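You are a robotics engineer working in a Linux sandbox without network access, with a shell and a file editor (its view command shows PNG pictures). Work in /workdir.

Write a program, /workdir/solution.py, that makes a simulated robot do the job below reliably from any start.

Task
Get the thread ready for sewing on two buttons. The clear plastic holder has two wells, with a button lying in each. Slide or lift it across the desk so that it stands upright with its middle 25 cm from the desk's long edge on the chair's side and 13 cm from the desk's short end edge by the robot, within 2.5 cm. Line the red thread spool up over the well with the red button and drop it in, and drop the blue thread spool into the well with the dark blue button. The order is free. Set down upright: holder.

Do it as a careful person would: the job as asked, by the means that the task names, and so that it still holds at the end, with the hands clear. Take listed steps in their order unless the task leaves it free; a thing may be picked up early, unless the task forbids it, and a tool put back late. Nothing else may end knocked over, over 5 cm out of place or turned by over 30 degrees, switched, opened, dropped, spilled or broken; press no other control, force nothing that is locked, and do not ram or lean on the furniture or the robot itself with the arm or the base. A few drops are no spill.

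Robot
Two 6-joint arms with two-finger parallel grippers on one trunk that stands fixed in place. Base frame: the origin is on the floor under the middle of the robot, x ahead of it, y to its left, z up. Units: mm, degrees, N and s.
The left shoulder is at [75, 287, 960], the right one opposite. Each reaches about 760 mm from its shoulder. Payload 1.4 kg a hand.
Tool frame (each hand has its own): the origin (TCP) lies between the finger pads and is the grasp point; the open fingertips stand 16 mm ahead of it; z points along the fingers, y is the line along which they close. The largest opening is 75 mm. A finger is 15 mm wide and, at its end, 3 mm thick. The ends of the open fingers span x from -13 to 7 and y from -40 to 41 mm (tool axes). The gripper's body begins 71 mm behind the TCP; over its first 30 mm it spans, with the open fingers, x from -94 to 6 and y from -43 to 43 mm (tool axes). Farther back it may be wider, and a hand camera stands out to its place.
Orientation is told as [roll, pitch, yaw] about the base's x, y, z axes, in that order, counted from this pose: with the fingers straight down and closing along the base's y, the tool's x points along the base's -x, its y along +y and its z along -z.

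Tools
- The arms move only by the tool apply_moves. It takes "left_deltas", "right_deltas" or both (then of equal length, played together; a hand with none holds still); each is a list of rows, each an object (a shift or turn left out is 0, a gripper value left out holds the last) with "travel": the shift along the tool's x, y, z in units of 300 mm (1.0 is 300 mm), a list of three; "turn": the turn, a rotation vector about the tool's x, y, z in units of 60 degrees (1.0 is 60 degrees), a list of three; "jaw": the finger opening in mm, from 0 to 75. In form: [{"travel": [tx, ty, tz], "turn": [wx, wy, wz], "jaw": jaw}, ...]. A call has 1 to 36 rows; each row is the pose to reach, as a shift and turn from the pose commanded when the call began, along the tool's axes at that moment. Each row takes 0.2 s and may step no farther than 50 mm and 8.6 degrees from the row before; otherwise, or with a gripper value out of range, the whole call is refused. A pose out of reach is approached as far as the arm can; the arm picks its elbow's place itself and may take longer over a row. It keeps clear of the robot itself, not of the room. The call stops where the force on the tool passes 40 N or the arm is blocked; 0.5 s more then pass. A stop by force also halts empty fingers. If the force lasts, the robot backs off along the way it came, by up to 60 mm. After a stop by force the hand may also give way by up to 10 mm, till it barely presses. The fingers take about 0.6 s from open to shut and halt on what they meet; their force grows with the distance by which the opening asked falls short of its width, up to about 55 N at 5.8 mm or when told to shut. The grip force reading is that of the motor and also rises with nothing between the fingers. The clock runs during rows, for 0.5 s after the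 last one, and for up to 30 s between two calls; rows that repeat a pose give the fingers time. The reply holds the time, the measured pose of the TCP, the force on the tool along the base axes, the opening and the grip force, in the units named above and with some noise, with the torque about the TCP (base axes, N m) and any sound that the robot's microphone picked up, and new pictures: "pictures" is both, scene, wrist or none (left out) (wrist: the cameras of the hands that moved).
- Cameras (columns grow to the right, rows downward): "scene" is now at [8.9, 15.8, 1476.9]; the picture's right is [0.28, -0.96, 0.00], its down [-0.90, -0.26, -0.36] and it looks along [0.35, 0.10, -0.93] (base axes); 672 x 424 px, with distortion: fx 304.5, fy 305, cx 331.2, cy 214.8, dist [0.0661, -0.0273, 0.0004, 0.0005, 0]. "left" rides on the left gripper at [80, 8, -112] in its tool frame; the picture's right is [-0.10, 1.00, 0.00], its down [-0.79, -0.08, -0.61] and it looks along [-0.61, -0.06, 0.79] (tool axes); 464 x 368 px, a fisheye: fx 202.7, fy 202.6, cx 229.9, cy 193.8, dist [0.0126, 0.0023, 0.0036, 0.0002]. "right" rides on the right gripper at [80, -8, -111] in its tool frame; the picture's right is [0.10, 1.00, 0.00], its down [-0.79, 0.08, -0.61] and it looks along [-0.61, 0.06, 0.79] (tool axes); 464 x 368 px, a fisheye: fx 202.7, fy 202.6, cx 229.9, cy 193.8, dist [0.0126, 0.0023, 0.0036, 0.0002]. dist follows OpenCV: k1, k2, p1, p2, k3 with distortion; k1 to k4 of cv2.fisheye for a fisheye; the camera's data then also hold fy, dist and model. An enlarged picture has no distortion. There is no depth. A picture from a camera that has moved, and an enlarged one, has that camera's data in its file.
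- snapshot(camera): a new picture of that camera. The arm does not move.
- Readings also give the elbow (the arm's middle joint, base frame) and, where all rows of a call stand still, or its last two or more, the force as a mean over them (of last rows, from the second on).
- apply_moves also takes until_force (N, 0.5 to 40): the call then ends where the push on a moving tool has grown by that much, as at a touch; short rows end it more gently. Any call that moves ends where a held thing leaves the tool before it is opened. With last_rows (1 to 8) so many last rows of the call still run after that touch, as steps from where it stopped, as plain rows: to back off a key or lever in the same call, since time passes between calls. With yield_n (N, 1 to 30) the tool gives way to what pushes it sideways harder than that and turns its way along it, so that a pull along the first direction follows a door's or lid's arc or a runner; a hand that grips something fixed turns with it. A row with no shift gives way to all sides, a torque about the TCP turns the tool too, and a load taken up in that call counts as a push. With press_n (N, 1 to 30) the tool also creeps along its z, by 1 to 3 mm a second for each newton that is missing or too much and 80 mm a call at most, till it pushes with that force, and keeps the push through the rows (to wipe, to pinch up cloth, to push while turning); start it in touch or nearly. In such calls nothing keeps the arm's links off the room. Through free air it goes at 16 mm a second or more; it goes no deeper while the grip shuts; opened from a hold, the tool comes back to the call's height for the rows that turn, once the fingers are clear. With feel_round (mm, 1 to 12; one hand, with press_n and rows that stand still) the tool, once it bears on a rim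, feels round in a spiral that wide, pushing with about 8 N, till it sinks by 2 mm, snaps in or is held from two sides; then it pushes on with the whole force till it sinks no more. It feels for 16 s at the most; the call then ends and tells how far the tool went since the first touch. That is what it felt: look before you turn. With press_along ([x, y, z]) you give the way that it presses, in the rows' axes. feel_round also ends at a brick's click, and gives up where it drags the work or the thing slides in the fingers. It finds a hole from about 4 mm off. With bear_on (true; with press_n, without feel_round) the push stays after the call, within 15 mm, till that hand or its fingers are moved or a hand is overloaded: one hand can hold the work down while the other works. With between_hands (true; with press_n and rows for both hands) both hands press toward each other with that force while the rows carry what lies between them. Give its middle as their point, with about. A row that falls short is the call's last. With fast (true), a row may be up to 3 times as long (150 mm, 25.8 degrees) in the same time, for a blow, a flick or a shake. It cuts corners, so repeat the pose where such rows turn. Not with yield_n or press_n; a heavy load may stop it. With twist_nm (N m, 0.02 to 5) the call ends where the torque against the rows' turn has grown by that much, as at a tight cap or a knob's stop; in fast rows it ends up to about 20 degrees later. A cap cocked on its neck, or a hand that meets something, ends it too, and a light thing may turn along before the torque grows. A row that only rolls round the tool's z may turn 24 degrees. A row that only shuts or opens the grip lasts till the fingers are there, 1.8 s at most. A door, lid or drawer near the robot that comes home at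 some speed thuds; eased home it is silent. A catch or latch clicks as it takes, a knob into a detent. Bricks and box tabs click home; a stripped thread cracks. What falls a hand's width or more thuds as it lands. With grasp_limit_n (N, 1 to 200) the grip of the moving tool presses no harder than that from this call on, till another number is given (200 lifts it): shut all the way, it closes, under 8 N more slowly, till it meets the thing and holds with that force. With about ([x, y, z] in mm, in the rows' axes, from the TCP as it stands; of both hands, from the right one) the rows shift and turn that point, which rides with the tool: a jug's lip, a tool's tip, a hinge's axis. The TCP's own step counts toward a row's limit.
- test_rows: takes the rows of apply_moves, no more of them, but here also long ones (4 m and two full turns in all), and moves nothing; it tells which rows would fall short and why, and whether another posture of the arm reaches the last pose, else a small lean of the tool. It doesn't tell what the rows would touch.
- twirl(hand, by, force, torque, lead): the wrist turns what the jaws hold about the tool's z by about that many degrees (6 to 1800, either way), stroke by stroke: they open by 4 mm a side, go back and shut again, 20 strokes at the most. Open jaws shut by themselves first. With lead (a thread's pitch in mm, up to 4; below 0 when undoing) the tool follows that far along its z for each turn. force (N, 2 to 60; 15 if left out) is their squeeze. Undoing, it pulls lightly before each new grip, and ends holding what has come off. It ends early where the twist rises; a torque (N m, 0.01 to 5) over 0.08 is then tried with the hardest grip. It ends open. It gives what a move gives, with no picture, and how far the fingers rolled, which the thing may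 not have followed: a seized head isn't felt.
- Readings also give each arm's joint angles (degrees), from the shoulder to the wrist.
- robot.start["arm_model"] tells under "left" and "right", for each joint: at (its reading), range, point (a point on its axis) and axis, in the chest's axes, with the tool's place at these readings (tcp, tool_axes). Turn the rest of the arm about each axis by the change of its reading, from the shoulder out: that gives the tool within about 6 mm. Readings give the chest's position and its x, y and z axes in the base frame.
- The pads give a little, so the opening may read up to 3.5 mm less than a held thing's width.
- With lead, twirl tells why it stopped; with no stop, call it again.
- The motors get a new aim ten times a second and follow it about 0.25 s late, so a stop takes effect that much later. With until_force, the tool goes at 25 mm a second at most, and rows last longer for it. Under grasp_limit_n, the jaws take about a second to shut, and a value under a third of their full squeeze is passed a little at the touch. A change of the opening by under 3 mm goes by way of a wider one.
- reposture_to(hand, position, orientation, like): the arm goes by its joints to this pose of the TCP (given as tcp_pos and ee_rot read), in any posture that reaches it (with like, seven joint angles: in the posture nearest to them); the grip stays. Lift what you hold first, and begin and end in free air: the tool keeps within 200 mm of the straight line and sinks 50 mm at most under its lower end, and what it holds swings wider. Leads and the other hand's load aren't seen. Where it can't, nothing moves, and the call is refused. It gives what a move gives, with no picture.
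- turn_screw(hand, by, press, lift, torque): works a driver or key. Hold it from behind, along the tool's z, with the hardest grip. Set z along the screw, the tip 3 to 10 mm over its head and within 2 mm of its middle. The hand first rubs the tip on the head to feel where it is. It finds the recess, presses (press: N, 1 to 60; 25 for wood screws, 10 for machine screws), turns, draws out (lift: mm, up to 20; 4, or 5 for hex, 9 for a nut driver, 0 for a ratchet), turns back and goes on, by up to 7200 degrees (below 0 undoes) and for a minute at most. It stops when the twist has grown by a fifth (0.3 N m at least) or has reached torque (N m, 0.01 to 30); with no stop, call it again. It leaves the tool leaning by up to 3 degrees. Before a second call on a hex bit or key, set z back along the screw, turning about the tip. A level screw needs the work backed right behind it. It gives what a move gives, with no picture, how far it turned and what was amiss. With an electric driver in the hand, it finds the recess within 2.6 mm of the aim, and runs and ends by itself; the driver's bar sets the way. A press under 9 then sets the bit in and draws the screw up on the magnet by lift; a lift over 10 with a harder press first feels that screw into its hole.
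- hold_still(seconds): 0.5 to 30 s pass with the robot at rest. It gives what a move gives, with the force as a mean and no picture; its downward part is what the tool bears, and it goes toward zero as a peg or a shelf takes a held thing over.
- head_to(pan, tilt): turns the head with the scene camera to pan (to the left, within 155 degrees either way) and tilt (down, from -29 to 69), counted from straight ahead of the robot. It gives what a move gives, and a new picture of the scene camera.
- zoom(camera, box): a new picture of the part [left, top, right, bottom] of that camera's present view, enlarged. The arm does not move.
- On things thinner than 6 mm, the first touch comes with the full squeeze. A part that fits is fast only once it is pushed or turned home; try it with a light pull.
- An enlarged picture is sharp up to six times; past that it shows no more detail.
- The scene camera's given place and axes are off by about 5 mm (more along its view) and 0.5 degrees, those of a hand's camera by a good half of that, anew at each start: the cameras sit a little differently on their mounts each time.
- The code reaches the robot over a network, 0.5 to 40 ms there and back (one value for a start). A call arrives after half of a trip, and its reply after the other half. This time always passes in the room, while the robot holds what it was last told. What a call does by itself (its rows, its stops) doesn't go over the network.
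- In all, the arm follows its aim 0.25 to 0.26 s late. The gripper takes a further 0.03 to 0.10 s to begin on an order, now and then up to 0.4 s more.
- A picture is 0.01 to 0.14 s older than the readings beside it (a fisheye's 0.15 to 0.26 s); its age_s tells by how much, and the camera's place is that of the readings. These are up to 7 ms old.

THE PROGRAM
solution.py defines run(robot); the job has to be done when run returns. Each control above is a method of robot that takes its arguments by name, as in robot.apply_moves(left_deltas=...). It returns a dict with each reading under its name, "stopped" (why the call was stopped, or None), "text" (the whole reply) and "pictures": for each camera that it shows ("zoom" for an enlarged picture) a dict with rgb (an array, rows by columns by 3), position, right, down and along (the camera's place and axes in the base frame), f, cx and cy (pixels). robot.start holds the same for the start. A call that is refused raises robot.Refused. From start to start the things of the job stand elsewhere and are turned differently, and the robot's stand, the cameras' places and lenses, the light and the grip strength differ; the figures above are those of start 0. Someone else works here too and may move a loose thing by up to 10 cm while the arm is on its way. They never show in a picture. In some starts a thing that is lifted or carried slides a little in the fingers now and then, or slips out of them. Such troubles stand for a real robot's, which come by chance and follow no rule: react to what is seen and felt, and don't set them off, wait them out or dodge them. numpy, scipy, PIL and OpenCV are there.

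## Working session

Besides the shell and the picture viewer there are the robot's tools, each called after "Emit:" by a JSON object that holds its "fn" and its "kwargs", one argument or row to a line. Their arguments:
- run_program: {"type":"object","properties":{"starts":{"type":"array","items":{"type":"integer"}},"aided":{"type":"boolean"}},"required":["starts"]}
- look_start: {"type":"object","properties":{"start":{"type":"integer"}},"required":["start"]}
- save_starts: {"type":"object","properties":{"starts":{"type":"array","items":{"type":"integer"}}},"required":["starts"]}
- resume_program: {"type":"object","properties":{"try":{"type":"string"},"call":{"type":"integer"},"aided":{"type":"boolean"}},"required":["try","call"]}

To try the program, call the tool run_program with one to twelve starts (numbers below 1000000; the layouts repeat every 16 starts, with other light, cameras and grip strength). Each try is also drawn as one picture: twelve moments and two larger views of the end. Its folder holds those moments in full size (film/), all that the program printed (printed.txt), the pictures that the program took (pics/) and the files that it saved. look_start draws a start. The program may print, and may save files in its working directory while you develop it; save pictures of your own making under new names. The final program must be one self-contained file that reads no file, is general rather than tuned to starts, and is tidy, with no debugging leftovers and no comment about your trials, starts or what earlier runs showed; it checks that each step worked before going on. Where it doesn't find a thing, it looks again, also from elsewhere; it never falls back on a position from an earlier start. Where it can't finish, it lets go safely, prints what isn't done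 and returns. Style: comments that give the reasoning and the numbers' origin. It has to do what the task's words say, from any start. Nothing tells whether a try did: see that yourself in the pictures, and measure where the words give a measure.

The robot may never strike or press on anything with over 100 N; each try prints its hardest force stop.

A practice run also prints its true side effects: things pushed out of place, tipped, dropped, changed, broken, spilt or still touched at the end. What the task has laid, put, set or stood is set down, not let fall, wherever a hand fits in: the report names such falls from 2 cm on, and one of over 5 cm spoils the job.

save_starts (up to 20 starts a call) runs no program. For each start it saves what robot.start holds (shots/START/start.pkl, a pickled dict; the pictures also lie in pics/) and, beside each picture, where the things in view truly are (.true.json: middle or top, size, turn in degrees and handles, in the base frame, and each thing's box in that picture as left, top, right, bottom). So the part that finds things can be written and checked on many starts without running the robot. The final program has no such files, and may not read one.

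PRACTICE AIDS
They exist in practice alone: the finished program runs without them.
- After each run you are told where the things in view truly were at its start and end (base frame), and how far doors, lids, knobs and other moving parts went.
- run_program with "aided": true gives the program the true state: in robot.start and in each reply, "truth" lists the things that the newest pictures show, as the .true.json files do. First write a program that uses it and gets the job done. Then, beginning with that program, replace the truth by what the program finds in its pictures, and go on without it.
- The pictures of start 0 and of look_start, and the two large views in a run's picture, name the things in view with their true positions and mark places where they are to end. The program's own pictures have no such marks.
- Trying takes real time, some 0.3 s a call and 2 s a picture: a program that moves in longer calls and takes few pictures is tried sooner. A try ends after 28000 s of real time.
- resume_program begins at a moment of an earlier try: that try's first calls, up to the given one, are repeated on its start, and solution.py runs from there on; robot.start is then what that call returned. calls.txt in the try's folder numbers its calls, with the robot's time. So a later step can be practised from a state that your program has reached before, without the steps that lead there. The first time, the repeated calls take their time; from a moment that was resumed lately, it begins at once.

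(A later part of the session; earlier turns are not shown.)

```bash
cd /workdir/dev && cat p7_job.py
```

```text
from p6_arm import *
#--8<--
# ---------------------------------------------------------------- surveying the desk
class Head:
    def __init__(self, link):
        self.link, self.wide = link, None

    def aim(self, pan, tilt):
        self.wide = View(self.link.call("head_to", pan=pan, tilt=tilt)["pictures"]["scene"])

    def zoom(self, points):
        """An enlarged picture that holds these points."""
        uv, size = self.wide.project(points), self.wide.size
        middle = (uv.min(0) + uv.max(0)) / 2
        half = size / 2 * np.clip((np.ptp(uv, axis=0) / size).max(), 1 / 5.5, 1)
        middle = np.clip(middle, half, size - half)
        box = [int(round(c)) for c in (*(middle - half), *(middle + half))]
        return View(self.link.call("zoom", camera="scene", box=box)["pictures"]["zoom"])

    def tiles(self, desk):
        """The work area in two overlapping pictures, enlarged about twice: its far and near part."""
        grid = desk.point(np.c_[tuple(choices(np.linspace(-20, WALL_U, 16), np.linspace(-20, MACHINE_V, 11)))])
        rows = self.wide.project(grid)[:, 1]
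        middle, overlap = (rows.min() + rows.max()) / 2, 0.1 * np.ptp(rows)
        return [self.zoom(grid[rows < middle + overlap]), self.zoom(grid[rows > middle - overlap])]


def find_clutter(tiles, world):
    """Points on whatever else lies on the desk: places much darker in some colour than their surroundings."""
    uv = np.stack(np.meshgrid(np.arange(12, WALL_U, 2.0), np.arange(12, MACHINE_V, 2.0), indexing="ij"), -1)
    points = world.desk.point(uv) + 5 * UP
    top = np.ones(uv.shape[:2] + (3,), np.float32)
    for view in tiles:
        pixels = view.project(points)
        shown = view.inside(pixels)
        top[shown] = np.stack([sample(view.tone[..., c], pixels[shown]) for c in range(3)], -1)
    top = np.clip(top * 170, 1, 255).astype(np.uint8)
    dark = ndimage.binary_opening((top / cv2.medianBlur(top, 41)).min(-1) < 0.66, np.ones((2, 2)))
    dark[1::2], dark[:, 1::2] = False, False
    points = points[dark]
    # Leave out the holder and the spools: all that the camera sees through or right beside them.
    # A spool stands up to 70 mm high in its well, that is 9 % of the way to the camera.
    sights = points[:, None] + (tiles[0].position - points)[:, None] * np.linspace(0, 0.09, 14)[:, None]
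    own = [world.holder.gap(sights if world.loaded else sights[:, :1]).min(1) < 6]
    own += [spool.gap(sights).min(1) < 12 for spool in world.spools.values()]
    return points[~np.any(own, 0)]


def find_coloured(views, desk):
    """The best fitting spool and button of each colour in the work area, and all patches of their size."""
    spools, buttons, patches = {}, {}, []
    for view in views:
        for blob in find_blobs(view, "red") + find_blobs(view, "blue"):
            centre = blob.place(DESK_Z + 15)
            area = blob.area(centre)
            if not (desk.in_work_area(centre, 5) and view.inside(blob.pixels, 3).all() and 60 < area < 2200):
                continue
            # A button shows up to 380 square mm; a lying spool 500 to 1300, a standing one from 150.
            fits = ([fit_button(blob)] if area < 430 else []) + ([fit_spool(blob)] if area > 150 else [])
            thing, support = fits[0] if fits[0][1] > 0.7 else max(fits, key=lambda fit: fit[1])
            D.log("blob", blob.colour, centre, round(area), type(thing).__name__, thing.centre, [f[1] for f in fits])  #DBG
            found = spools if isinstance(thing, Spool) else buttons
            found.setdefault(blob.colour, []).append((support, thing))
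            patches.append(blob)
    spools, buttons = ({colour: [thing for support, thing in sorted(fits, key=lambda fit: -fit[0]) if support > 0.55]
                        for colour, fits in found.items()} for found in (spools, buttons))
    return spools, {colour: found[0] for colour, found in buttons.items() if found}, patches


def find_holder(closer, last, buttons, patches):
    """The holder is too faint to search the whole desk for; it is sought round what lies in it.
    closer(points) gives a picture of a place. Gives the holder with the picture that shows it."""
    guesses = []
    if len(buttons) == 2:
        red, blue = buttons["red"].centre, buttons["blue"].centre
        yaw = np.degrees(np.arctan2(*(blue - red)[1::-1]))
        guesses.append([((red + blue) / 2, yaw + k, 19) for k in range(-39, 40, 3)])
    if last is not None:
        guesses.append([(last.centre, last.yaw + k, 16) for k in range(-12, 13, 3)])
    seeds = []
    for seed in [button.centre for button in buttons.values()] + [patch.place(DESK_Z + 25) for patch in patches]:
        if all(np.linalg.norm((seed - other)[:2]) > 15 for other in seeds):
            seeds.append(seed)
            guesses.append([(seed + WELL_OFFSET * direction(yaw), yaw, 19) for yaw in range(0, 360, 4)])
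    for guess in guesses:
        corners = np.vstack([np.vstack(Holder(centre, yaw).corners()) for centre, yaw, _ in guess])
        view = closer(np.vstack([corners + [14, 14, 0], corners - [14, 14, 0]]))
        holder, support = search_holder(view, guess)
        D.log("holder search", holder.centre, holder.yaw, support)  #DBG
        if support > 0.68:
            if last is not None:    # keep its two ends told apart as they were
                holder = Holder(holder.centre, last.yaw + wrap(holder.yaw - last.yaw, 180))
            return holder, view
    return None, None


def look_into_wells(world, view):
    """Note the buttons that lie open and the spools that are in the holder."""
    holder = world.holder
    for colour in COLOURS:
        inside = [blob for blob in find_blobs(view, colour) if holder.gap(blob.place(DESK_Z + 20)) < 0]
        area = sum(blob.area(holder.centre) for blob in inside)
        fits = [fit_button(blob) for blob in inside if blob.area(holder.centre) > 30]
        button, support = max(fits, key=lambda fit: fit[1], default=(None, 0))
        D.log("in holder", colour, round(area), support)  #DBG
        if support > 0.6 and area < 430:
            world.buttons[colour] = button
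            side = int(np.sign(holder.local(button.centre)[0]))
            world.well_side = {c: side if c == colour else -side for c in COLOURS}
        # A spool that leans toward the camera shows little but its white end, yet hides its button.
        elif colour not in world.spools and area > (15 if colour in world.dropped else 430):
            patch = max(inside, key=lambda blob: len(blob.pixels))
            world.loaded[colour] = int(np.sign(holder.local(patch.place(DESK_Z + 30))[0]))


def survey(world, views, closer, last_holder):
    """Add to the world what these pictures show of the holder, its contents and the spools."""
    spools, buttons, patches = find_coloured(views, world.desk)
    holder, view = find_holder(closer, world.holder or last_holder, buttons, patches)
    world.holder = world.holder or holder
    for colour, fits in spools.items():
        # A spool on the desk has its middle at least its radius away from the holder.
        fits = [spool for spool in fits if world.holder is None or world.holder.gap(spool.centre) > 6]
        if fits and colour not in world.loaded:
            world.spools.setdefault(colour, fits[0])
    if holder is not None:
        look_into_wells(world, view)
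    D.view = view  #DBG


# ---------------------------------------------------------------- the job
GOAL_TOLERANCE = 13.0       # half of the 25 mm allowed; the other half is for the camera's error
HOLDER_GRIP_N, SPOOL_GRIP_N = 40, 35
DIRECT_COST = 9.0           # a dearer grasp is at the edge of reach or hemmed in: fetch the spool first
HEAD_LOOKS = ((25, 0, 60), (55, 12, 64), (55, -14, 52))     # the arms' swing, the head's pan and tilt
HAND_LOOKS = {"left": (230, 270), "right": (400, 120)}      # u, v of the places that the hands look from


class Job:
    def __init__(self, robot):
        self.link = Link(robot)
        self.arms = [Arm(self.link, side) for side in ("left", "right")]
        self.head = Head(self.link)
        self.world = None
        self.alarms = 0
        self.fetches = {colour: 0 for colour in COLOURS}

    def carrier(self):
        return next((arm for arm in self.arms if arm.hold), None)

    # -- looking
    def look(self):
        """Survey the desk anew. While something is missing, look again: with the head turned and the
        arms swung farther aside, then with the hands' cameras from over the desk."""
        last, world = self.world, None
        for swing, pan, tilt in HEAD_LOOKS:
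            for arm in self.arms:
                arm.park(last, swing)
            self.head.aim(pan, tilt)
            desk = last.desk if last else find_desk(self.head.wide)
            if desk is None:
                continue
            tiles = self.head.tiles(desk)
            step, _, _ = fit_edges(lambda x: [(view, desk.moved(x)) for view in tiles],
                                   np.zeros(3), [9, 9, 2], (10, 7, 4, 3))
            self.world = world = World(desk.moved(step), last)
            survey(world, tiles, self.head.zoom, last and last.holder)
            if world.holder:
                world.clutter = find_clutter(tiles, world)
                last = world
            D.survey(world, tiles)  #DBG
            if world.complete():
                return
        if world is None:
            raise Trouble("the desk's corner isn't in sight")
        for arm in self.arms:
            place = world.desk.point(HAND_LOOKS[arm.side]) + 190 * UP
            heading = np.degrees(np.arctan2(*(place - arm.kinematics.points[0])[1::-1]))
            arm.travel_to(place, hand_axes(heading, -10), world, jaw=SPOOL_OPENING)
            view = locate_hand(arm, world, world.desk, arm.look())[1]
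            arm.park(world)
            survey(world, [view], lambda points: view, last and last.holder)
            D.survey(world, [view])  #DBG
            if world.complete():
                return

    def look_for_holder(self, arm):
        """With a spool in hand: wait where it was taken, so that it stays over the desk, and find
        the holder with the head's camera."""
        world, grasp = self.world, arm.hold.grasp
        places = arm.reachable(grasp.place + np.outer(range(140, 30, -10), UP), grasp.axes)
        arm.travel_to(places[0] if len(places) else grasp.place + 40 * UP, grasp.axes, world, 0.7)
        found = World(world.desk, world)
        self.head.aim(*HEAD_LOOKS[0][1:])
        survey(found, self.head.tiles(world.desk), self.head.zoom, world.holder)
        D.survey(found, [])  #DBG
        if found.holder:
            world.holder, world.buttons, world.well_side = found.holder, found.buttons, found.well_side
        return found.holder is not None

    def sight(self, arm, colour=None):
        """See where the hand is, and the spool of that colour or else the holder."""
        world, view = self.world, arm.look()
        if arm.hold:
            arm.hold.check(view)
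        target = world.spools[colour] if colour else world.holder
        thing, _, amiss = locate_hand(arm, world, target, view)
        if colour:
            world.spools[colour] = thing
        else:
            world.buttons = {c: Button(c, thing.point(target.local(b.centre))) for c, b in world.buttons.items()}
            world.holder = thing
        # A thing may also just be hidden from this side, so that isn't believed for ever.
        if amiss and not arm.hold and self.alarms < 3:
            self.alarms += 1
            raise Trouble("something isn't where it was")
        return thing.centre - target.centre

    def take_up_pose(self, grasp, heights, colour, replan):
        """Bring the open fingers down round a thing in stages. At each, see where hand and thing
        are and plan again; at the bottom, see that they are in place."""
        arm = grasp.arm
        for height in heights:
            # At the edge of its reach the arm has less room upward.
            places = arm.reachable(grasp.place + np.outer(np.arange(height, 25, -10), grasp.back), grasp.axes)
            if not len(places):
                raise Trouble("the hand can't get over the thing")
            place, axes = arm.pose()
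            if np.linalg.norm((places[0] - place)[:2]) > 45 or np.linalg.norm(turn_of(grasp.axes @ axes.T)) > 25:
                arm.travel_to(places[0], grasp.axes, self.world, jaw=grasp.opening)
            arm.settle(places[0], grasp.axes, 3.0 if height == heights[-1] else 6.0, jaw=grasp.opening)
            self.sight(arm, colour)
            grasp = replan(grasp)
            D.grasp(grasp)  #DBG
            if not np.isfinite(grasp.cost):
                raise Trouble("no grasp is left from here")
        height = (arm.pose()[0] - grasp.place) @ grasp.back
        arm.settle(grasp.place + height * grasp.back, grasp.axes, 2.5)
        for _ in range(2):
            touched = arm.lower(grasp.place, grasp.axes, grasp.back, 12)
            grasp.place = grasp.place + self.sight(arm, colour)
            miss = grasp.place - arm.pose()[0]
            D.log("miss", miss, touched)  #DBG
            if np.linalg.norm(miss[:2]) < 4 and (touched or miss[2] > -3):
                break
            if not touched:
                arm.settle(at_height(grasp.place, arm.pose()[0][2] + 1), grasp.axes, 2.0, 0.2)
        if np.linalg.norm(miss[:2]) > 8 or miss[2] < -8:
            raise Trouble("the fingers don't get to their place")
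        return grasp

    # -- the holder
    def holder_miss(self):
        return float(np.linalg.norm(self.world.holder.centre - self.world.goal()))

    def move_holder(self, grasp, path):
        world, arm, goal = self.world, grasp.arm, self.world.goal()
        self.take_up_pose(grasp, (85, 52), None, lambda last: plan_pinch(arm, world, goal, last))
        width = arm.grip(0, HOLDER_GRIP_N)
        D.log("pinch width", width, arm.reading("grip_force"))  #DBG
        if not PINCH_WIDTHS[0] < width < PINCH_WIDTHS[1]:
            raise Trouble("the fingers didn't get hold of the holder")
        self.sight(arm)
        place, axes = arm.pose()
        here, hold = world.holder.centre, place - world.holder.centre
        # It is carried just clear of the desk: should it slip, it then only drops a centimetre.
        # With no way round the low things on the desk, it goes over them.
        lift = (12 if path else 30) * UP
        try:
            arm.settle(place + lift, axes, 4.0, 0.2)
            D.shot(self, arm)  #DBG
            for corner in path or [goal]:
                # In stretches, because the hand's height drifts by some mm as the arm folds.
                for stop in np.linspace(here, corner, int(np.linalg.norm(corner - here) / 70) + 2)[1:]:
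                    arm.move(stop + hold + lift, axes, 0.25)
                    D.log("carry", arm.pose()[0] - stop - hold, arm.reading("width"), arm.reading("force"))  #DBG
                here = corner
            arm.settle(at_height(goal + hold, arm.pose()[0][2]), axes, 3.0, 0.2)
        finally:
            if arm.reading("width") > PINCH_WIDTHS[0]:
                arm.lower(at_height(arm.pose()[0], place[2]), axes, UP, 5, 20)
                world.holder = Holder(arm.pose()[0] - hold, world.holder.yaw)
            D.log("set down", arm.pose()[0] - goal - hold, arm.reading("width"))  #DBG
            D.shot(self, arm)  #DBG
            arm.grip(PINCH_OPENING)

    # -- the spools
    def pick_spool(self, grasp, colour, plan):
        world, arm = self.world, grasp.arm
        grasp = self.take_up_pose(grasp, (130, 70, 36), colour, lambda last: plan(arm, world, colour, last))
        width = arm.grip(0, SPOOL_GRIP_N)
        D.log("spool width", width, arm.reading("grip_force"))  #DBG
        if not grasp.opening - 26 < width < grasp.opening - 12:     # the opening was 18 mm over the spool's size
            raise Trouble(f"the fingers missed the {colour} spool")
        arm.hold = Hold(grasp, world.spools.pop(colour), width)
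        arm.settle(arm.pose()[0] + 25 * grasp.back, arm.pose()[1], 6.0, 0.3)

    def put_down(self, spot):
        """Set the held spool down on the desk."""
        arm = spot.arm
        if not np.isfinite(spot.cost):
            spot = arm.hold.grasp
        places = arm.reachable(spot.place + np.outer(range(130, 20, -10), UP), spot.axes)
        arm.travel_to(places[0] if len(places) else spot.place + 30 * UP, spot.axes, self.world, 0.7)
        arm.settle(spot.place + 25 * UP, spot.axes, 5.0)
        arm.lower(spot.place, spot.axes, UP, 6, 20)
        D.shot(self, arm)  #DBG
        arm.grip(spot.opening)
        arm.hold = None

    def fetch_spool(self, colour, to_beat):
        """Put a spool down at a place where its grasp will cost less than this, if there is one."""
        world = self.world
        grasp = min((plan_fetch_grasp(arm, world, colour) for arm in self.arms), key=lambda g: g.cost)
        if not np.isfinite(grasp.cost) or plan_spot(grasp, world.spools[colour], self.arms, world).cost >= to_beat:
            return False
        D.grasp(grasp)  #DBG
        self.pick_spool(grasp, colour, plan_fetch_grasp)
        self.fetches[colour] += 1
        self.put_down(plan_spot(grasp.arm.hold.grasp, grasp.arm.hold.taken, self.arms, world))
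        return True

    def drop_in(self, arm):
        """Stand the held spool over its well, with its lower end in the mouth, and let go."""
        world, hold, colour = self.world, arm.hold, arm.hold.spool.colour
        hold.check(arm.look())
        release = plan_release(arm, world, colour, hold.spool.centre, hold.spool.axis, arm.joints())
        D.grasp(release)  #DBG
        if not np.isfinite(release.cost):
            raise Trouble(f"the {colour} spool can't be stood over its well")
        axes = release.axes

        def place():
            return release_places(world, colour, axes[None], hold.spool.centre, hold.spool.axis)[0]

        over = arm.reachable(place() + np.outer(range(65, 30, -5), UP), axes)
        arm.travel_to(over[0] if len(over) else place() + 45 * UP, axes, world, 0.7)
        self.sight(arm)
        arm.settle(place() + 30 * UP, axes, 3.0, 0.3)
        self.sight(arm)
        arm.settle(place() + 26 * UP, axes, 2.5, 0.3)
        for _ in range(3):
            touched = arm.lower(place(), axes, UP, 9)
            self.sight(arm)
            miss = place() - arm.pose()[0]
            lean = np.degrees(np.arccos(-(arm.pose()[1] @ hold.spool.axis)[2]))
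            D.log("release miss", miss, lean, touched)  #DBG
            if lean > 38 or miss[2] < -14:
                break
            if np.linalg.norm(miss[:2]) < 5:    # an upright spool has 11 mm to spare all round
                D.shot(self, arm)  #DBG
                arm.grip(DROP_OPENING)
                arm.hold = None
                world.dropped.add(colour)
                return
            arm.settle(place() + 3 * UP, axes, 2.5, 0.2)
        raise Trouble(f"the {colour} spool doesn't line up with its well")

    def load_spool(self, colour, in_the_way):
        """Tells whether there was anything to be done with this spool."""
        grasp = min((plan_spool_grasp(arm, self.world, colour) for arm in self.arms), key=lambda g: g.cost)
        D.grasp(grasp)  #DBG
        if grasp.cost > DIRECT_COST and self.fetches[colour] < 2:
            if self.fetch_spool(colour, np.inf if in_the_way else min(grasp.cost - 3, 50)):
                return True
        if np.isfinite(grasp.cost):
            self.pick_spool(grasp, colour, plan_spool_grasp)
            self.drop_in(grasp.arm)
        return np.isfinite(grasp.cost)

    # -- the whole
    def step(self):
        """Look, and do the next thing that is to be done and can be; tells whether there was one."""
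        arm = self.carrier()
        if arm:
            if arm.hold.tries < 2 and self.look_for_holder(arm):
                arm.hold.tries += 1
                self.drop_in(arm)
            else:
                self.put_down(plan_spot(arm.hold.grasp, arm.hold.taken, self.arms, self.world))
            return True
        self.look()
        world = self.world
        if not (world.holder and world.well_side):
            raise Trouble("the holder isn't in sight")
        if self.holder_miss() > GOAL_TOLERANCE:
            goal = world.goal()
            path = plan_holder_path(world, goal)
            if path is None:    # first clear away a spool without which there is a way
                for colour in sorted(world.spools, key=lambda c: plan_holder_path(world.without(c), goal) is None):
                    if self.load_spool(colour, True):
                        return True
            grasp = min((plan_pinch(arm, world, goal) for arm in self.arms), key=lambda g: g.cost)
            D.grasp(grasp); D.log("path", path)  #DBG
            if np.isfinite(grasp.cost):
                self.move_holder(grasp, path)
                return True
        return any(self.load_spool(colour, False) for colour in list(world.spools))

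    def free_hands(self):
        """After a trouble: open fingers that hold no spool, so that they come away from what they are in."""
        for arm in self.arms:
            if arm.hold and not arm.hold.lasts():
                arm.hold = None
            if not arm.hold and arm.reading("width") < PINCH_OPENING - 2:
                arm.grip(PINCH_OPENING if arm.reading("width") < 15 else SPOOL_OPENING)

    def undone(self):
        world = self.world
        if world is None or world.holder is None:
            return ["the holder wasn't found"]
        left = [f"the {colour} spool isn't seen in the well with its button" for colour in COLOURS
                if world.loaded.get(colour, 0) != world.well_side.get(colour)]
        if self.holder_miss() > 22:
            left.append(f"the holder stands {self.holder_miss():.0f} mm from its place")
        return left

    def work(self):
        """Three steps do the job when all goes well; each is checked by the next one's look."""
        last_trouble = None
        for _ in range(16):
            try:
                self.free_hands()
                if not self.step():
                    break
            except Trouble as trouble:
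                D.log("TROUBLE", trouble)  #DBG
                last_trouble = trouble
                for arm in self.arms:
                    arm.unlucky += [] if arm.parked else [arm.pose()[1]]
        else:
            self.give_up(last_trouble)
        undone = self.undone()
        print("Not done: " + "; ".join(undone) + "." if undone else "Done.")

    def give_up(self, reason):
        print(f"Giving up: {reason}.")
        for _ in range(3):
            try:
                self.free_hands()
                if self.carrier():
                    self.put_down(self.carrier().hold.grasp)
                return self.look()
            except Trouble as trouble:
                print(f"While letting go: {trouble}.")


def run(robot):
    Job(robot).work()
```

```bash
cd /workdir/dev && cat p5_plan.py
```

```text
from p4_fit import *
#--8<--
# ---------------------------------------------------------------- the arm's geometry
TOOL_DOWN = np.diag([-1.0, 1.0, -1.0])      # fingers straight down, closing along y
JOINTS = [0, 1, 3, 4, 5, 6]                 # the third entry of the readings is no joint


def hand_axes(heading, tilt=0.0, roll=0.0):
    """The hand's axes. The camera looks toward the heading; a positive tilt points the fingers
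    that way too and lowers the camera; roll leans the hand about the heading."""
    angles = np.stack(np.broadcast_arrays(-np.asarray(tilt, float), roll, heading), -1)
    return Rotation.from_euler("yxz", angles, degrees=True).as_matrix() @ TOOL_DOWN


def spin(axis, radians):
    """Rotation matrices about one axis."""
    return Rotation.from_rotvec(np.outer(np.nan_to_num(radians), axis)).as_matrix()


def apply(matrices, vectors):
    return np.einsum("...ij,...j->...i", matrices, vectors)


def angle_about(axis, a, b):
    return np.arctan2(np.cross(a, b) @ axis, np.sum(a * b, -1) - (a @ axis) * (b @ axis))


class Kinematics:
    """A turning base, three parallel joints and two wrist joints whose axes meet."""

    def __init__(self, start, side):
        model = start["arm_model"][side]
        chest, origin = np.array(start["chest axes"]).T, np.array(start["chest position"])
        self.at, self.range = np.array(model["at"])[JOINTS], np.array(model["range"])[JOINTS]
        self.points = np.array(model["point"])[JOINTS] @ chest.T + origin
        self.axes = unit(np.array(model["axis"])[JOINTS] @ chest.T)
        self.tcp = chest @ model["tcp"] + origin
        self.tool = Rotation.from_matrix(chest @ np.array(model["tool_axes"]).T).as_matrix()
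        self.wrist = self.points[5] + self.axes[5] * ((self.points[4] - self.points[5]) @ self.axes[5])

    def forward(self, q):
        """TCP places, tool axes and joint places for rows of joint angles."""
        rotation, shift, joints = np.eye(3), np.zeros((len(q), 3)), []
        for i in range(6):
            joints.append(apply(rotation, self.points[i]) + shift)
            step = spin(self.axes[i], np.radians(q[:, i] - self.at[i]))
            shift = shift + apply(rotation, self.points[i] - apply(step, self.points[i]))
            rotation = rotation @ step
        return apply(rotation, self.tcp) + shift, rotation @ self.tool, np.stack(joints, 1)

    def inverse(self, places, axes):
        """Joint angles with the elbow up, and the slack: the smaller of the degrees left to a
        joint's limit and half the mm left to full stretch. It is negative out of reach."""
        base, shoulder, elbow, fourth = self.points[:4]
        up, n, fifth, sixth = self.axes[[0, 1, 4, 5]]
        total = axes @ self.tool.T
        wrist = places + apply(total, self.wrist - self.tcp)
        t1 = angle_about(up, self.wrist - base, wrist - base)
        wrist, total = apply(spin(up, -t1), wrist - base) + base, spin(up, -t1) @ total
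        last = apply(total, sixth)
        pitch = angle_about(n, fifth, np.cross(n, last) * np.sign(np.cross(n, sixth) @ fifth))
        rest = spin(n, -pitch) @ total
        t5 = angle_about(fifth, sixth, apply(rest, sixth))
        t6 = angle_about(sixth, fifth, apply(spin(fifth, -t5) @ rest, fifth))
        span = wrist + apply(spin(n, pitch), fourth - self.wrist) - shoulder
        upper, fore, length = elbow - shoulder, fourth - elbow, np.linalg.norm(span, axis=-1)
        a, b = np.linalg.norm(upper), np.linalg.norm(fore)
        bend = np.arccos(np.clip((length ** 2 - a * a - b * b) / (2 * a * b), -1, 1))
        t3 = bend - angle_about(n, upper, fore)
        t2 = angle_about(n, upper + apply(spin(n, t3), fore), span)
        middle = self.range.mean(1)
        q = middle + wrap(self.at + np.degrees(np.stack([t1, t2, t3, pitch - t2 - t3, t5, t6], -1)) - middle)
        to_limit = np.minimum(q - self.range[:, 0], self.range[:, 1] - q).min(1)
        return q, np.minimum(to_limit, (a + b - length) / 2)


def finger_points(opening):
    """Points along the edges of both fingers, in the tool frame; the first eight are the tips.
    The rows (z, x of the back edge, thickness) follow the outline in the hand camera's picture;
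    the tip is a little fuller, as the heights at which a tilted finger touches the desk give it."""
    rows = [(17, -9, 3), (8, -13, 4.5), (0, -18, 5.5), (-10, -25, 8), (-20, -31, 11), (-32, -39, 16), (-46, -55, 21)]
    return np.array([(x, side * (opening / 2 + out), z) for z, back, thick in rows
                     for side in (-1, 1) for x in (6.5, back) for out in (0, thick)], float)


# The rest of the hand as balls (x, y, z, radius): gripper body, motor, camera stalk, camera, wrist.
HAND_BALLS = np.array(
    [(x, y, z, 6) for x in (-88, -60, -30, 0) for y in (-46, -22, 0, 22, 46) for z in (-68, -95)]
    + [(-44, 0, -115, 36), (-44, 0, -166, 46), (20, 0, -127, 10), (50, 0, -125, 10), (86, 0, -120, 24)], float)


def placed(places, axes, points):
    """Tool-frame points in the base frame, for rows of poses."""
    return places[:, None] + np.einsum("nij,kj->nki", axes, points)


class World:
    """What is known of the desk and the things on it."""

    def __init__(self, desk, last=None):
        self.desk = desk
        self.holder = None
        self.buttons = {}       # colour -> Button
        self.spools = {}        # colour -> Spool, for those on the desk
        self.loaded = {}        # colour -> the side of the well in which that spool is seen
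        self.well_side = last.well_side if last else {}     # colour -> -1 or 1 along the holder's x
        self.dropped = last.dropped if last else set()      # the colours let go over their well
        self.clutter = last.clutter if last else np.zeros((0, 3))   # points on bobbins, hoop and cord

    def complete(self):
        return bool(self.holder and self.well_side) and len(self.spools) + len(self.loaded) == 2

    def well(self, colour):
        """The middle of a well's mouth."""
        return self.holder.point([self.well_side[colour] * WELL_OFFSET, 0, HOLDER_H])

    def goal(self):
        return self.desk.point(GOAL_UV)

    def without(self, colour):
        """The same world with that spool taken off the desk."""
        other = copy.copy(self)
        other.spools = {c: spool for c, spool in self.spools.items() if c != colour}
        return other

    def room_gap(self, points):
        """Distance from the sewing machine (its top is at 1040), the wall and the robot's own deck."""
        u, v = np.moveaxis(self.desk.uv(points), -1, 0)
        machine = box_gap(np.stack([np.abs(u - 200) - 170, MACHINE_V + 10 - v, points[..., 2] - 1040], -1))
        deck = box_gap(np.abs(points - [40, 0, 885]) - [120, 410, 25])
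        return np.minimum(np.minimum(machine, deck), WALL_U + 10 - u)

    def gap(self, points, but=()):
        """Distance of points from everything above the desk top but the things named."""
        gaps = [self.room_gap(points)]
        gaps += [thing.gap(points) for thing in [self.holder, *self.spools.values()]
                 if thing is not None and thing not in but]
        low = points[..., 2] < DESK_Z + 30
        if len(self.clutter) and low.any():     # the tallest of these, a bobbin, is 12 mm high
            flat = np.full(low.shape, np.inf)
            flat[low] = np.hypot(cKDTree(self.clutter[:, :2]).query(points[low][:, :2])[0],
                                 np.maximum(points[low][:, 2] - DESK_Z - 12, 0))
            gaps.append(flat)
        return np.min(gaps, 0)

    def body_gap(self, places, axes, joints, but=()):
        """Least distance of the hand (without fingers), wrist and forearm from desk and things."""
        forearm = [joints[:, 3] + t * (joints[:, 2] - joints[:, 3]) for t in (0, 0.25, 0.5, 0.75)]
        centres = np.concatenate([placed(places, axes, HAND_BALLS[:, :3]), np.stack([joints[:, 4], *forearm], 1)], 1)
        radii = np.r_[HAND_BALLS[:, 3], 38, 45, 40, 40, 40]
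        return (np.minimum(self.gap(centres, but), centres[..., 2] - DESK_Z) - radii).min(1)


# ---------------------------------------------------------------- choosing grasps
def shortfall(value, wanted, scale):
    return (np.maximum(wanted - value, 0) / scale) ** 2


def choices(*options):
    return [g.ravel().astype(float) for g in np.meshgrid(*options, indexing="ij")]


def pose_cost(arm, world, places, axes, opening, finger_but=()):
    """Joint angles and a cost for nearness to limits and things; infinite where it doesn't fit."""
    q, slack = arm.solve(places, axes)
    cost = np.full(len(q), np.inf)
    ok = slack > 3
    if ok.any():
        body = world.body_gap(places[ok], axes[ok], arm.kinematics.forward(q[ok])[2])
        finger = world.gap(placed(places[ok], axes[ok], finger_points(opening)), finger_but).min(1)
        cost[ok] = np.where((body > 6) & (finger > 2), shortfall(slack[ok], 16, 5) + shortfall(body, 18, 6)
                            + shortfall(finger, 8, 3), np.inf)
    for failed in arm.unlucky:      # after a failure, rather try from another side
        cost += 1.5 * np.exp(-(np.linalg.norm(turn_of(axes @ failed.T), axis=-1) / 20) ** 2)
    return q, cost


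def travel_cost(q, q_from):
    return np.sum(((q - q_from) / [150, 150, 150, 150, 150, 200]) ** 2, -1)


def change_cost(axes, last):
    """On the way down, keep to the grasp that was begun unless another is clearly better."""
    if last is None:
        return 0.0
    return np.minimum(np.linalg.norm(turn_of(axes @ last.axes.T), axis=-1) / 5, 10)


class Grasp:
    """A pose of a hand at a thing. The cost is infinite where there is none."""

    def __init__(self, arm, cost=np.inf, place=None, axes=None, back=None, opening=None):
        self.arm, self.cost, self.place, self.axes, self.opening = arm, cost, place, axes, opening
        self.back = back    # the way along which the hand comes and leaves, as a unit vector from the place


PINCH_OPENING = 34.0    # each finger then goes down about the middle of its well's free width
PINCH_WIDTHS = (0.6, 8.0)   # what the fingers read on the 2 to 3 mm plastic
PINCH_DEPTH = 36.0      # fingertips under the rim; the divider's top is 6 mm under it


def plan_pinch(arm, world, goal, last=None):
    """Pinch the divider from above, over the holder's middle, so that it hangs level. Where
    that is out of reach, pinch a long wall. The same hold must also reach the goal."""
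    holder = world.holder
    quarter, tilt, well, wall = choices((0, 1, 2, 3), range(0, 56, 5), (-1, 1), (-1, 1))
    on_divider = quarter % 2 == 1
    heading = holder.yaw + 90 * quarter
    axes = hand_axes(heading, tilt)
    forward = np.array([direction(h) for h in heading])
    # Centre the fingers' shadow on the desk, as far as they go in, in the well.
    profile = np.vstack([np.linspace(a, b, 30) for a, b in zip(finger_points(0)[0:48], finger_points(0)[8:56])])
    points = placed(np.zeros((len(axes), 3)), axes, profile)
    depth = np.where(on_divider, PINCH_DEPTH, PINCH_DEPTH - 6) - np.maximum(tilt - 35, 0) * 0.4
    lowest = points[..., 2].min(1)
    ahead = np.where(points[..., 2] < (lowest + depth + 3)[:, None], np.sum(points * forward[:, None], -1), np.nan)
    rear, front = np.nanmin(ahead, 1), np.nanmax(ahead, 1)
    spot = np.where(on_divider[:, None], 0, np.c_[well * WELL_OFFSET, wall * (HOLDER_W / 2 - 1.5), 0 * well])
    places = holder.point(spot) - forward * ((rear + front) / 2)[:, None] + np.outer(HOLDER_H - depth - lowest, UP)
    room = np.where(on_divider, WELL_HALF[1], WELL_HALF[0]) - (front - rear) / 2
    q, cost = pose_cost(arm, world, places, axes, PINCH_OPENING, [holder])
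    cost += shortfall(room, 12, 3) + 8 * ~on_divider + ((tilt - 20) / 25) ** 2
    cost += travel_cost(q, arm.joints()) + change_cost(axes, last)
    for shift in (55 * UP, goal - holder.centre, goal - holder.centre + 45 * UP):
        slack = arm.solve(places + shift, axes)[1]
        cost += np.where(slack > 2, shortfall(slack, 10, 5), np.inf)
    i = np.argmin(cost)
    return Grasp(arm, cost[i], places[i], axes[i], UP, PINCH_OPENING)


SPOOL_OPENING = 48.0    # 9 mm to spare at either side of a spool
DROP_OPENING = 44.0
TIP_CLEARANCE = 2.5     # fingertips over the desk when they close on a lying spool


def plan_release(arm, world, colour, centre, down, q_from):
    """The best pose in which a held spool (its centre and its end that is to go first, in the
    tool frame) stands over its well with that end in the mouth and the fingers above the rim."""
    heading, lean = choices(range(0, 360, 10), (0, 7, 14, 21, 28))
    upright = np.degrees(np.arctan2(down[0], down[2]))     # the tilt at which that end points down
    axes = hand_axes(heading, upright - np.sign(upright) * np.minimum(lean, abs(upright)))
    places = release_places(world, colour, axes, centre, down)
    q, cost = pose_cost(arm, world, places, axes, DROP_OPENING)
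    slack = arm.solve(places + 45 * UP, axes)[1]
    cost += np.where(slack > 2, shortfall(slack, 10, 5), np.inf) + (lean / 9) ** 2 + travel_cost(q, q_from)
    i = np.argmin(cost)
    return Grasp(arm, cost[i], places[i], axes[i], UP, DROP_OPENING)


def release_places(world, colour, axes, centre, down):
    # A leaning spool is aimed by a point in its lower half, so that the whole of it falls clear.
    places = world.well(colour) - apply(axes, centre + 10 * down)
    points = placed(np.zeros_like(places), axes, finger_points(DROP_OPENING))
    places[:, 2] = RIM_Z + 6 - points[..., 2].min(1)
    return places


def lying_grasps(spool, heading, tilt, roll, opening, offset):
    """TCP places and axes for a lying spool, as low as the fingertips allow."""
    axes = hand_axes(heading, tilt, roll)
    back = unit(UP - axes[:, :, 1] * axes[:, 2:, 1])       # up, within the plane of the pads
    places = spool.centre + np.array([direction(h) for h in heading]) * offset[:, None]
    lowest = placed(places, axes, finger_points(opening))[..., 2].min(1)
    raised = (DESK_Z + TIP_CLEARANCE - lowest) / back[:, 2]
    places = places + back * raised[:, None]
    # How far the fingertips reach past the spool's axis, that is past its widest place.
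    wrap_round = -np.sum((placed(places, axes, finger_points(0)[:8]) - spool.centre) * back[:, None], -1).min(1)
    return places, axes, back, wrap_round


def plan_spool_grasp(arm, world, colour, last=None):
    """Grasp across the spool with the hand tilted along it, so that tilting the hand the other
    way stands the spool on end: 30 mm then go through a mouth of 53 x 60 with room to spare."""
    spool = world.spools[colour]
    if spool.standing:
        heading, tilt = choices(range(0, 360, 15), (20, 30, 40, 50))
        axes = hand_axes(heading, tilt)
        places = spool.centre + 16 * UP + 4 * axes[:, :, 0]
        back, down = np.tile(UP, (len(axes), 1)), -axes[:, 2]
        own_cost = ((tilt - 30) / 20) ** 2
    else:
        flip, skew, tilt, roll = choices((0, 180), (0, -8, 8, -16, 16), (-32, -24, -14, 14, 24, 32, 40),
                                         range(-20, 21, 4))
        # The hand takes hold toward the end that will be on top, so that the other one sticks out.
        places, axes, back, wrap_round = lying_grasps(spool, spool.yaw + flip + skew, tilt, roll, SPOOL_OPENING,
                                                      np.where(tilt < 0, 4.0, -12.0))
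        down = np.sign(tilt)[:, None] * np.c_[-np.cos(np.radians(tilt)), 0 * tilt, np.sin(np.radians(tilt))]
        own_cost = (np.where(wrap_round > 4, shortfall(wrap_round, 12, 3), np.inf) + (skew / 9) ** 2
                    + np.where(tilt < 0, ((tilt + 32) / 14) ** 2, 3 + ((tilt - 40) / 12) ** 2))
    q, cost = pose_cost(arm, world, places, axes, SPOOL_OPENING, [spool])
    cost += own_cost + travel_cost(q, arm.joints()) + change_cost(axes, last)
    fits = np.isfinite(cost)
    cost[fits] += pose_cost(arm, world, (places + 40 * back)[fits], axes[fits], SPOOL_OPENING, [spool])[1] / 3
    best, tried = Grasp(arm), {}
    for i in np.argsort(cost)[:np.isfinite(cost).sum()]:
        if cost[i] < best.cost and tried.get(tilt[i], 0) < 2:
            tried[tilt[i]] = tried.get(tilt[i], 0) + 1
            centre = axes[i].T @ (spool.centre - places[i]) * [1, 0, 1]
            total = cost[i] + plan_release(arm, world, colour, centre, down[i], q[i]).cost
            if total < best.cost:
                best = Grasp(arm, total, places[i], axes[i], back[i], SPOOL_OPENING)
    return best


def plan_fetch_grasp(arm, world, colour, last=None):
    """Any hold on a lying spool, across it or by its ends, that will do to put it elsewhere."""
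    spool, best = world.spools[colour], Grasp(arm)
    if spool.standing:
        return best
    for quarters, opening in (((0, 180), SPOOL_OPENING), ((90, 270), 75.0)):
        quarter, skew, tilt, roll = choices(quarters, (0, -8, 8), range(-30, 51, 10), range(-12, 13, 4))
        places, axes, back, wrap_round = lying_grasps(spool, spool.yaw + quarter + skew, tilt, roll, opening,
                                                      -np.interp(tilt, (-30, 20, 50), (5, 3, 6)))
        q, cost = pose_cost(arm, world, places, axes, opening, [spool])
        cost += np.where((wrap_round > 4) & (arm.solve(places + 40 * back, axes)[1] > 2),
                         shortfall(wrap_round, 12, 3), np.inf)
        cost += (skew / 6) ** 2 + ((tilt - 15) / 25) ** 2 + travel_cost(q, arm.joints()) + change_cost(axes, last)
        i = np.argmin(cost)
        if cost[i] < best.cost:
            best = Grasp(arm, cost[i], places[i], axes[i], back[i], opening)
    return best


def plan_spot(grasp, spool, arms, world):
    """For a spool held by this grasp, the nearest free place and turn from which it is easily
    taken to its well with the holder at its goal. Gives the pose in which to set it down there;
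    the cost of that pose is the cost of the grasp that is to follow."""
    u, v, swing = choices(range(110, 451, 35), range(110, 351, 35), range(-90, 91, 30))
    spots = world.desk.point(np.c_[u, v]) + (spool.centre[2] - DESK_Z) * UP
    swings = spin(UP, np.radians(swing))
    places, axes = spots + apply(swings, grasp.place - spool.centre), swings @ grasp.axes
    now, later = world.without(spool.colour), world.without(spool.colour)
    later.holder = Holder(world.goal(), world.holder.yaw)
    free = np.minimum(now.gap(spots), later.gap(spots)) > 60     # half a spool and a finger's room
    cost = pose_cost(grasp.arm, now, places, axes, grasp.opening)[1]
    cost += np.where(free, np.linalg.norm(spots - spool.centre, axis=1) / 40 + np.abs(swing) / 30, np.inf)
    least, best = np.inf, Grasp(grasp.arm)
    for i in np.argsort(cost)[:60]:
        if cost[i] < least:
            later.spools[spool.colour] = Spool(spool.colour, spots[i], swings[i] @ spool.axis)
            next_cost = min(60, *(plan_spool_grasp(arm, later, spool.colour).cost for arm in arms))
            if cost[i] + 1.5 * next_cost < least:
                least = cost[i] + 1.5 * next_cost
                best = Grasp(grasp.arm, next_cost, places[i], axes[i], swings[i] @ grasp.back, grasp.opening)
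    return best


def plan_holder_path(world, goal):
    """Corners of a way across the desk that keeps the holder's foot clear of the other things,
    or None if there is none."""
    holder = world.holder
    things = np.vstack([world.clutter, *[spool.hull() for spool in world.spools.values()]])
    things = np.vstack([holder.local(things)[:, :2], [1e4, 1e4]])

    def gaps(a, b):
        shifts = holder.local(np.linspace(a, b, int(np.linalg.norm(b - a) / 8) + 2))[:, None, :2]
        return box_gap(np.abs(things - shifts) - [HOLDER_L / 2, HOLDER_W / 2]).min(1)

    least = min(gaps(holder.centre, holder.centre)[0], 12) - 1.5
    best = (np.inf, None)
    for via in [goal, *world.desk.point(np.c_[tuple(choices(range(100, 620, 30), range(60, 340, 30)))])]:
        length = np.linalg.norm(via - holder.centre) + np.linalg.norm(goal - via) + 30 * (via is not goal)
        if length < best[0]:
            gap = np.r_[gaps(holder.centre, via), gaps(via, goal)]
            cost = length + 2 * np.maximum(28 - gap, 0).sum()
            if gap.min() > least and cost < best[0]:
                best = (cost, [goal] if via is goal else [via, goal])
    return best[1]
```

```bash
cd /workdir/dev && cat lagj.py && ls ../runs | tail -8 && python3 lagj.py ../runs/009_start2 36 58 | cut -c1-230; grep -E "TEXT" ../runs/009_start2/dbg.txt | cut -c1-400 | head
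```

```text
import sys,pickle,numpy as np
from p5_plan import *
np.set_printoptions(precision=2,suppress=True,linewidth=200)
run=sys.argv[1]; a0,a1=int(sys.argv[2]),int(sys.argv[3])
start=pickle.load(open('/workdir/shots/0/start.pkl','rb')) if not __import__('os').path.exists(f'/workdir/runs/{run}/start.pkl') else pickle.load(open(f'/workdir/runs/{run}/start.pkl','rb'))
R=pickle.load(open(f'/workdir/runs/{run}/replies.pkl','rb'))
def rp(r,s): return np.array(r[s+'_tcp_pos']),Rotation.from_euler("xyz",r[s+'_ee_rot'],degrees=True).as_matrix()@TOOL_DOWN
for s in ('left','right'):
    K=Kinematics(start,s); p,a=rp(start,s); qc0=qr0=np.zeros(6)
    for n,(name,args,r) in enumerate(R,1):
        if name=='apply_moves' and s+'_deltas' in args:
            d=args[s+'_deltas'][-1]
            p,a=p+a@np.array(d.get('travel',[0,0,0]))*300, a@turn(np.array(d.get('turn',[0,0,0]))*60)
            qc=K.inverse(p[None],a[None])[0][0]; qr=np.array(r[s+'_joint angles'])[JOINTS]
            if a0<=n<=a1: print(n,len(args[s+'_deltas']),'dcmd',qc-qc0,'dread',qr-qr0,'lag',qc-qr)
            qc0,qr0=qc,qr
007_start0
007_start2
007_start7
008_start0
009_start0
009_start2
009_start6
009_start7
39 16 dcmd [ 26.43  60.16 -47.34   2.12 -23.83  93.17] dread [ 26.2  58.5 -45.3  -4.5 -23.5  92.5] lag [ 0.03  1.06 -1.74  6.63 -0.33  0.26]
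40 8 dcmd [ 0.01  0.7  -0.3   0.2  -0.16  0.21] dread [ 0.   1.2 -1.8 -0.1 -0.2  0.1] lag [ 0.03  0.56 -0.24  6.93 -0.3   0.37]
41 6 dcmd [ 0.02 -1.18  0.47  6.61 -0.07  0.08] dread [ 0.  -0.6  2.3  0.9 -0.1  0.5] lag [ 0.06 -0.02 -2.08 12.63 -0.27 -0.05]
42 5 dcmd [-0.04  1.06 -2.26  5.86 -0.04 -0.53] dread [-0.1 -0.1  0.6  0.   0.1  0. ] lag [ 0.12  1.13 -4.93 18.5  -0.4  -0.58]
43 5 dcmd [ 0.06  0.58 -2.86  5.89 -0.12 -0.36] dread [ 0.1 -0.3  0.5  0.3 -0.1  0. ] lag [ 0.08  2.01 -8.29 24.08 -0.43 -0.94]
44 5 dcmd [-0.06  0.79 -3.24  5.4  -0.06 -0.31] dread [ 0.1 -1.2  1.7  0.5  0.   0. ] lag [ -0.08   4.   -13.23  28.99  -0.49  -1.26]
45 2 dcmd [-0.08  2.07 -5.06  5.12 -0.09 -0.42] dread [-0.1 -0.6  1.2  0.1 -0.3  0. ] lag [ -0.06   6.67 -19.49  34.    -0.28  -1.68]
47 14 dcmd [ -0.36  -8.02  33.1  -51.68  -1.8    2.6 ] dread [ -0.2   0.6  14.7 -32.6  -1.1   2.3] lag [-0.22 -1.95 -1.1  14.92 -0.98 -1.38]
48 8 dcmd [-0.14 -1.52 -0.63 15.11 -0.84 -1.73] dread [-0.2 -0.5  0.5 13.9 -1.2 -1.3] lag [-0.16 -2.97 -2.23 16.13 -0.62 -1.81]
49 5 dcmd [-0.02 -0.93 -1.3   1.3   1.2  -0.5 ] dread [ 0.1 -1.6  0.2  0.6  0.6 -0.3] lag [-0.28 -2.3  -3.73 16.83 -0.02 -2.01]
51 9 dcmd [  0.03   6.11   4.56 -22.27  -0.47   1.14] dread [ -0.1   8.4  -3.6 -17.2   0.1   0.5] lag [-0.15 -4.59  4.43 11.76 -0.59 -1.37]
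52 8 dcmd [-0.11 -5.09  4.75 11.95 -0.34 -0.91] dread [-0.1 -4.7  8.   8.5 -0.5 -0.4] lag [-0.16 -4.99  1.18 15.2  -0.43 -1.88]
53 5 dcmd [-0.01 -0.5  -4.14  3.31  0.68 -0.51] dread [ 0.  -1.6 -1.8  3.1  0.4 -0.3] lag [-0.17 -3.89 -1.16 15.41 -0.15 -2.09]
54 6 dcmd [-0.    5.35 -1.27  0.25 -0.34 -0.18] dread [ 0.   5.2 -5.5  2.2  0.  -0.2] lag [-0.17 -3.75  3.07 13.46 -0.49 -2.07]
55 9 dcmd [ -0.08  -4.23   4.42 -15.26  -0.2    1.88] dread [ -0.1  -2.8   5.2 -15.4  -0.1   1. ] lag [-0.16 -5.18  2.28 13.61 -0.59 -1.19]
56 8 dcmd [ 0.28 -1.36 -3.15 13.23 -0.16 -0.97] dread [ 0.3 -3.   0.6 11.  -0.1 -0.2] lag [-0.18 -3.54 -1.47 15.83 -0.65 -1.96]
58 11 dcmd [ 0.22 -4.18 -9.47  2.53  0.48  1.6 ] dread [ 0.1 -9.1 -0.3 -2.   0.4  0.9] lag [ -0.06   1.38 -10.64  20.36  -0.57  -1.26]
 42  88.3 TEXT [left hand out of reach, approached as far as the arm can: row 2 (row 2: joint 4 at its end (1 is at the shoulder); short by 7.0 mm and 2.0 degrees)]
 43  89.3 TEXT [left hand out of reach, approached as far as the arm can: row 2 (row 2: joint 4 at its end (1 is at the shoulder); short by 4.0 mm and 1.0 degrees)]
 44  90.2 TEXT [left hand out of reach, approached as far as the arm can: row 2 (row 2: joint 4 at its end (1 is at the shoulder); short by 3.0 mm and 1.0 degrees)]
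 45  91.0 TEXT [left hand out of reach, approached as far as the arm can: row 1 (row 1: joint 4 at its end (1 is at the shoulder); short by 7.0 mm and 2.0 degrees)]
```

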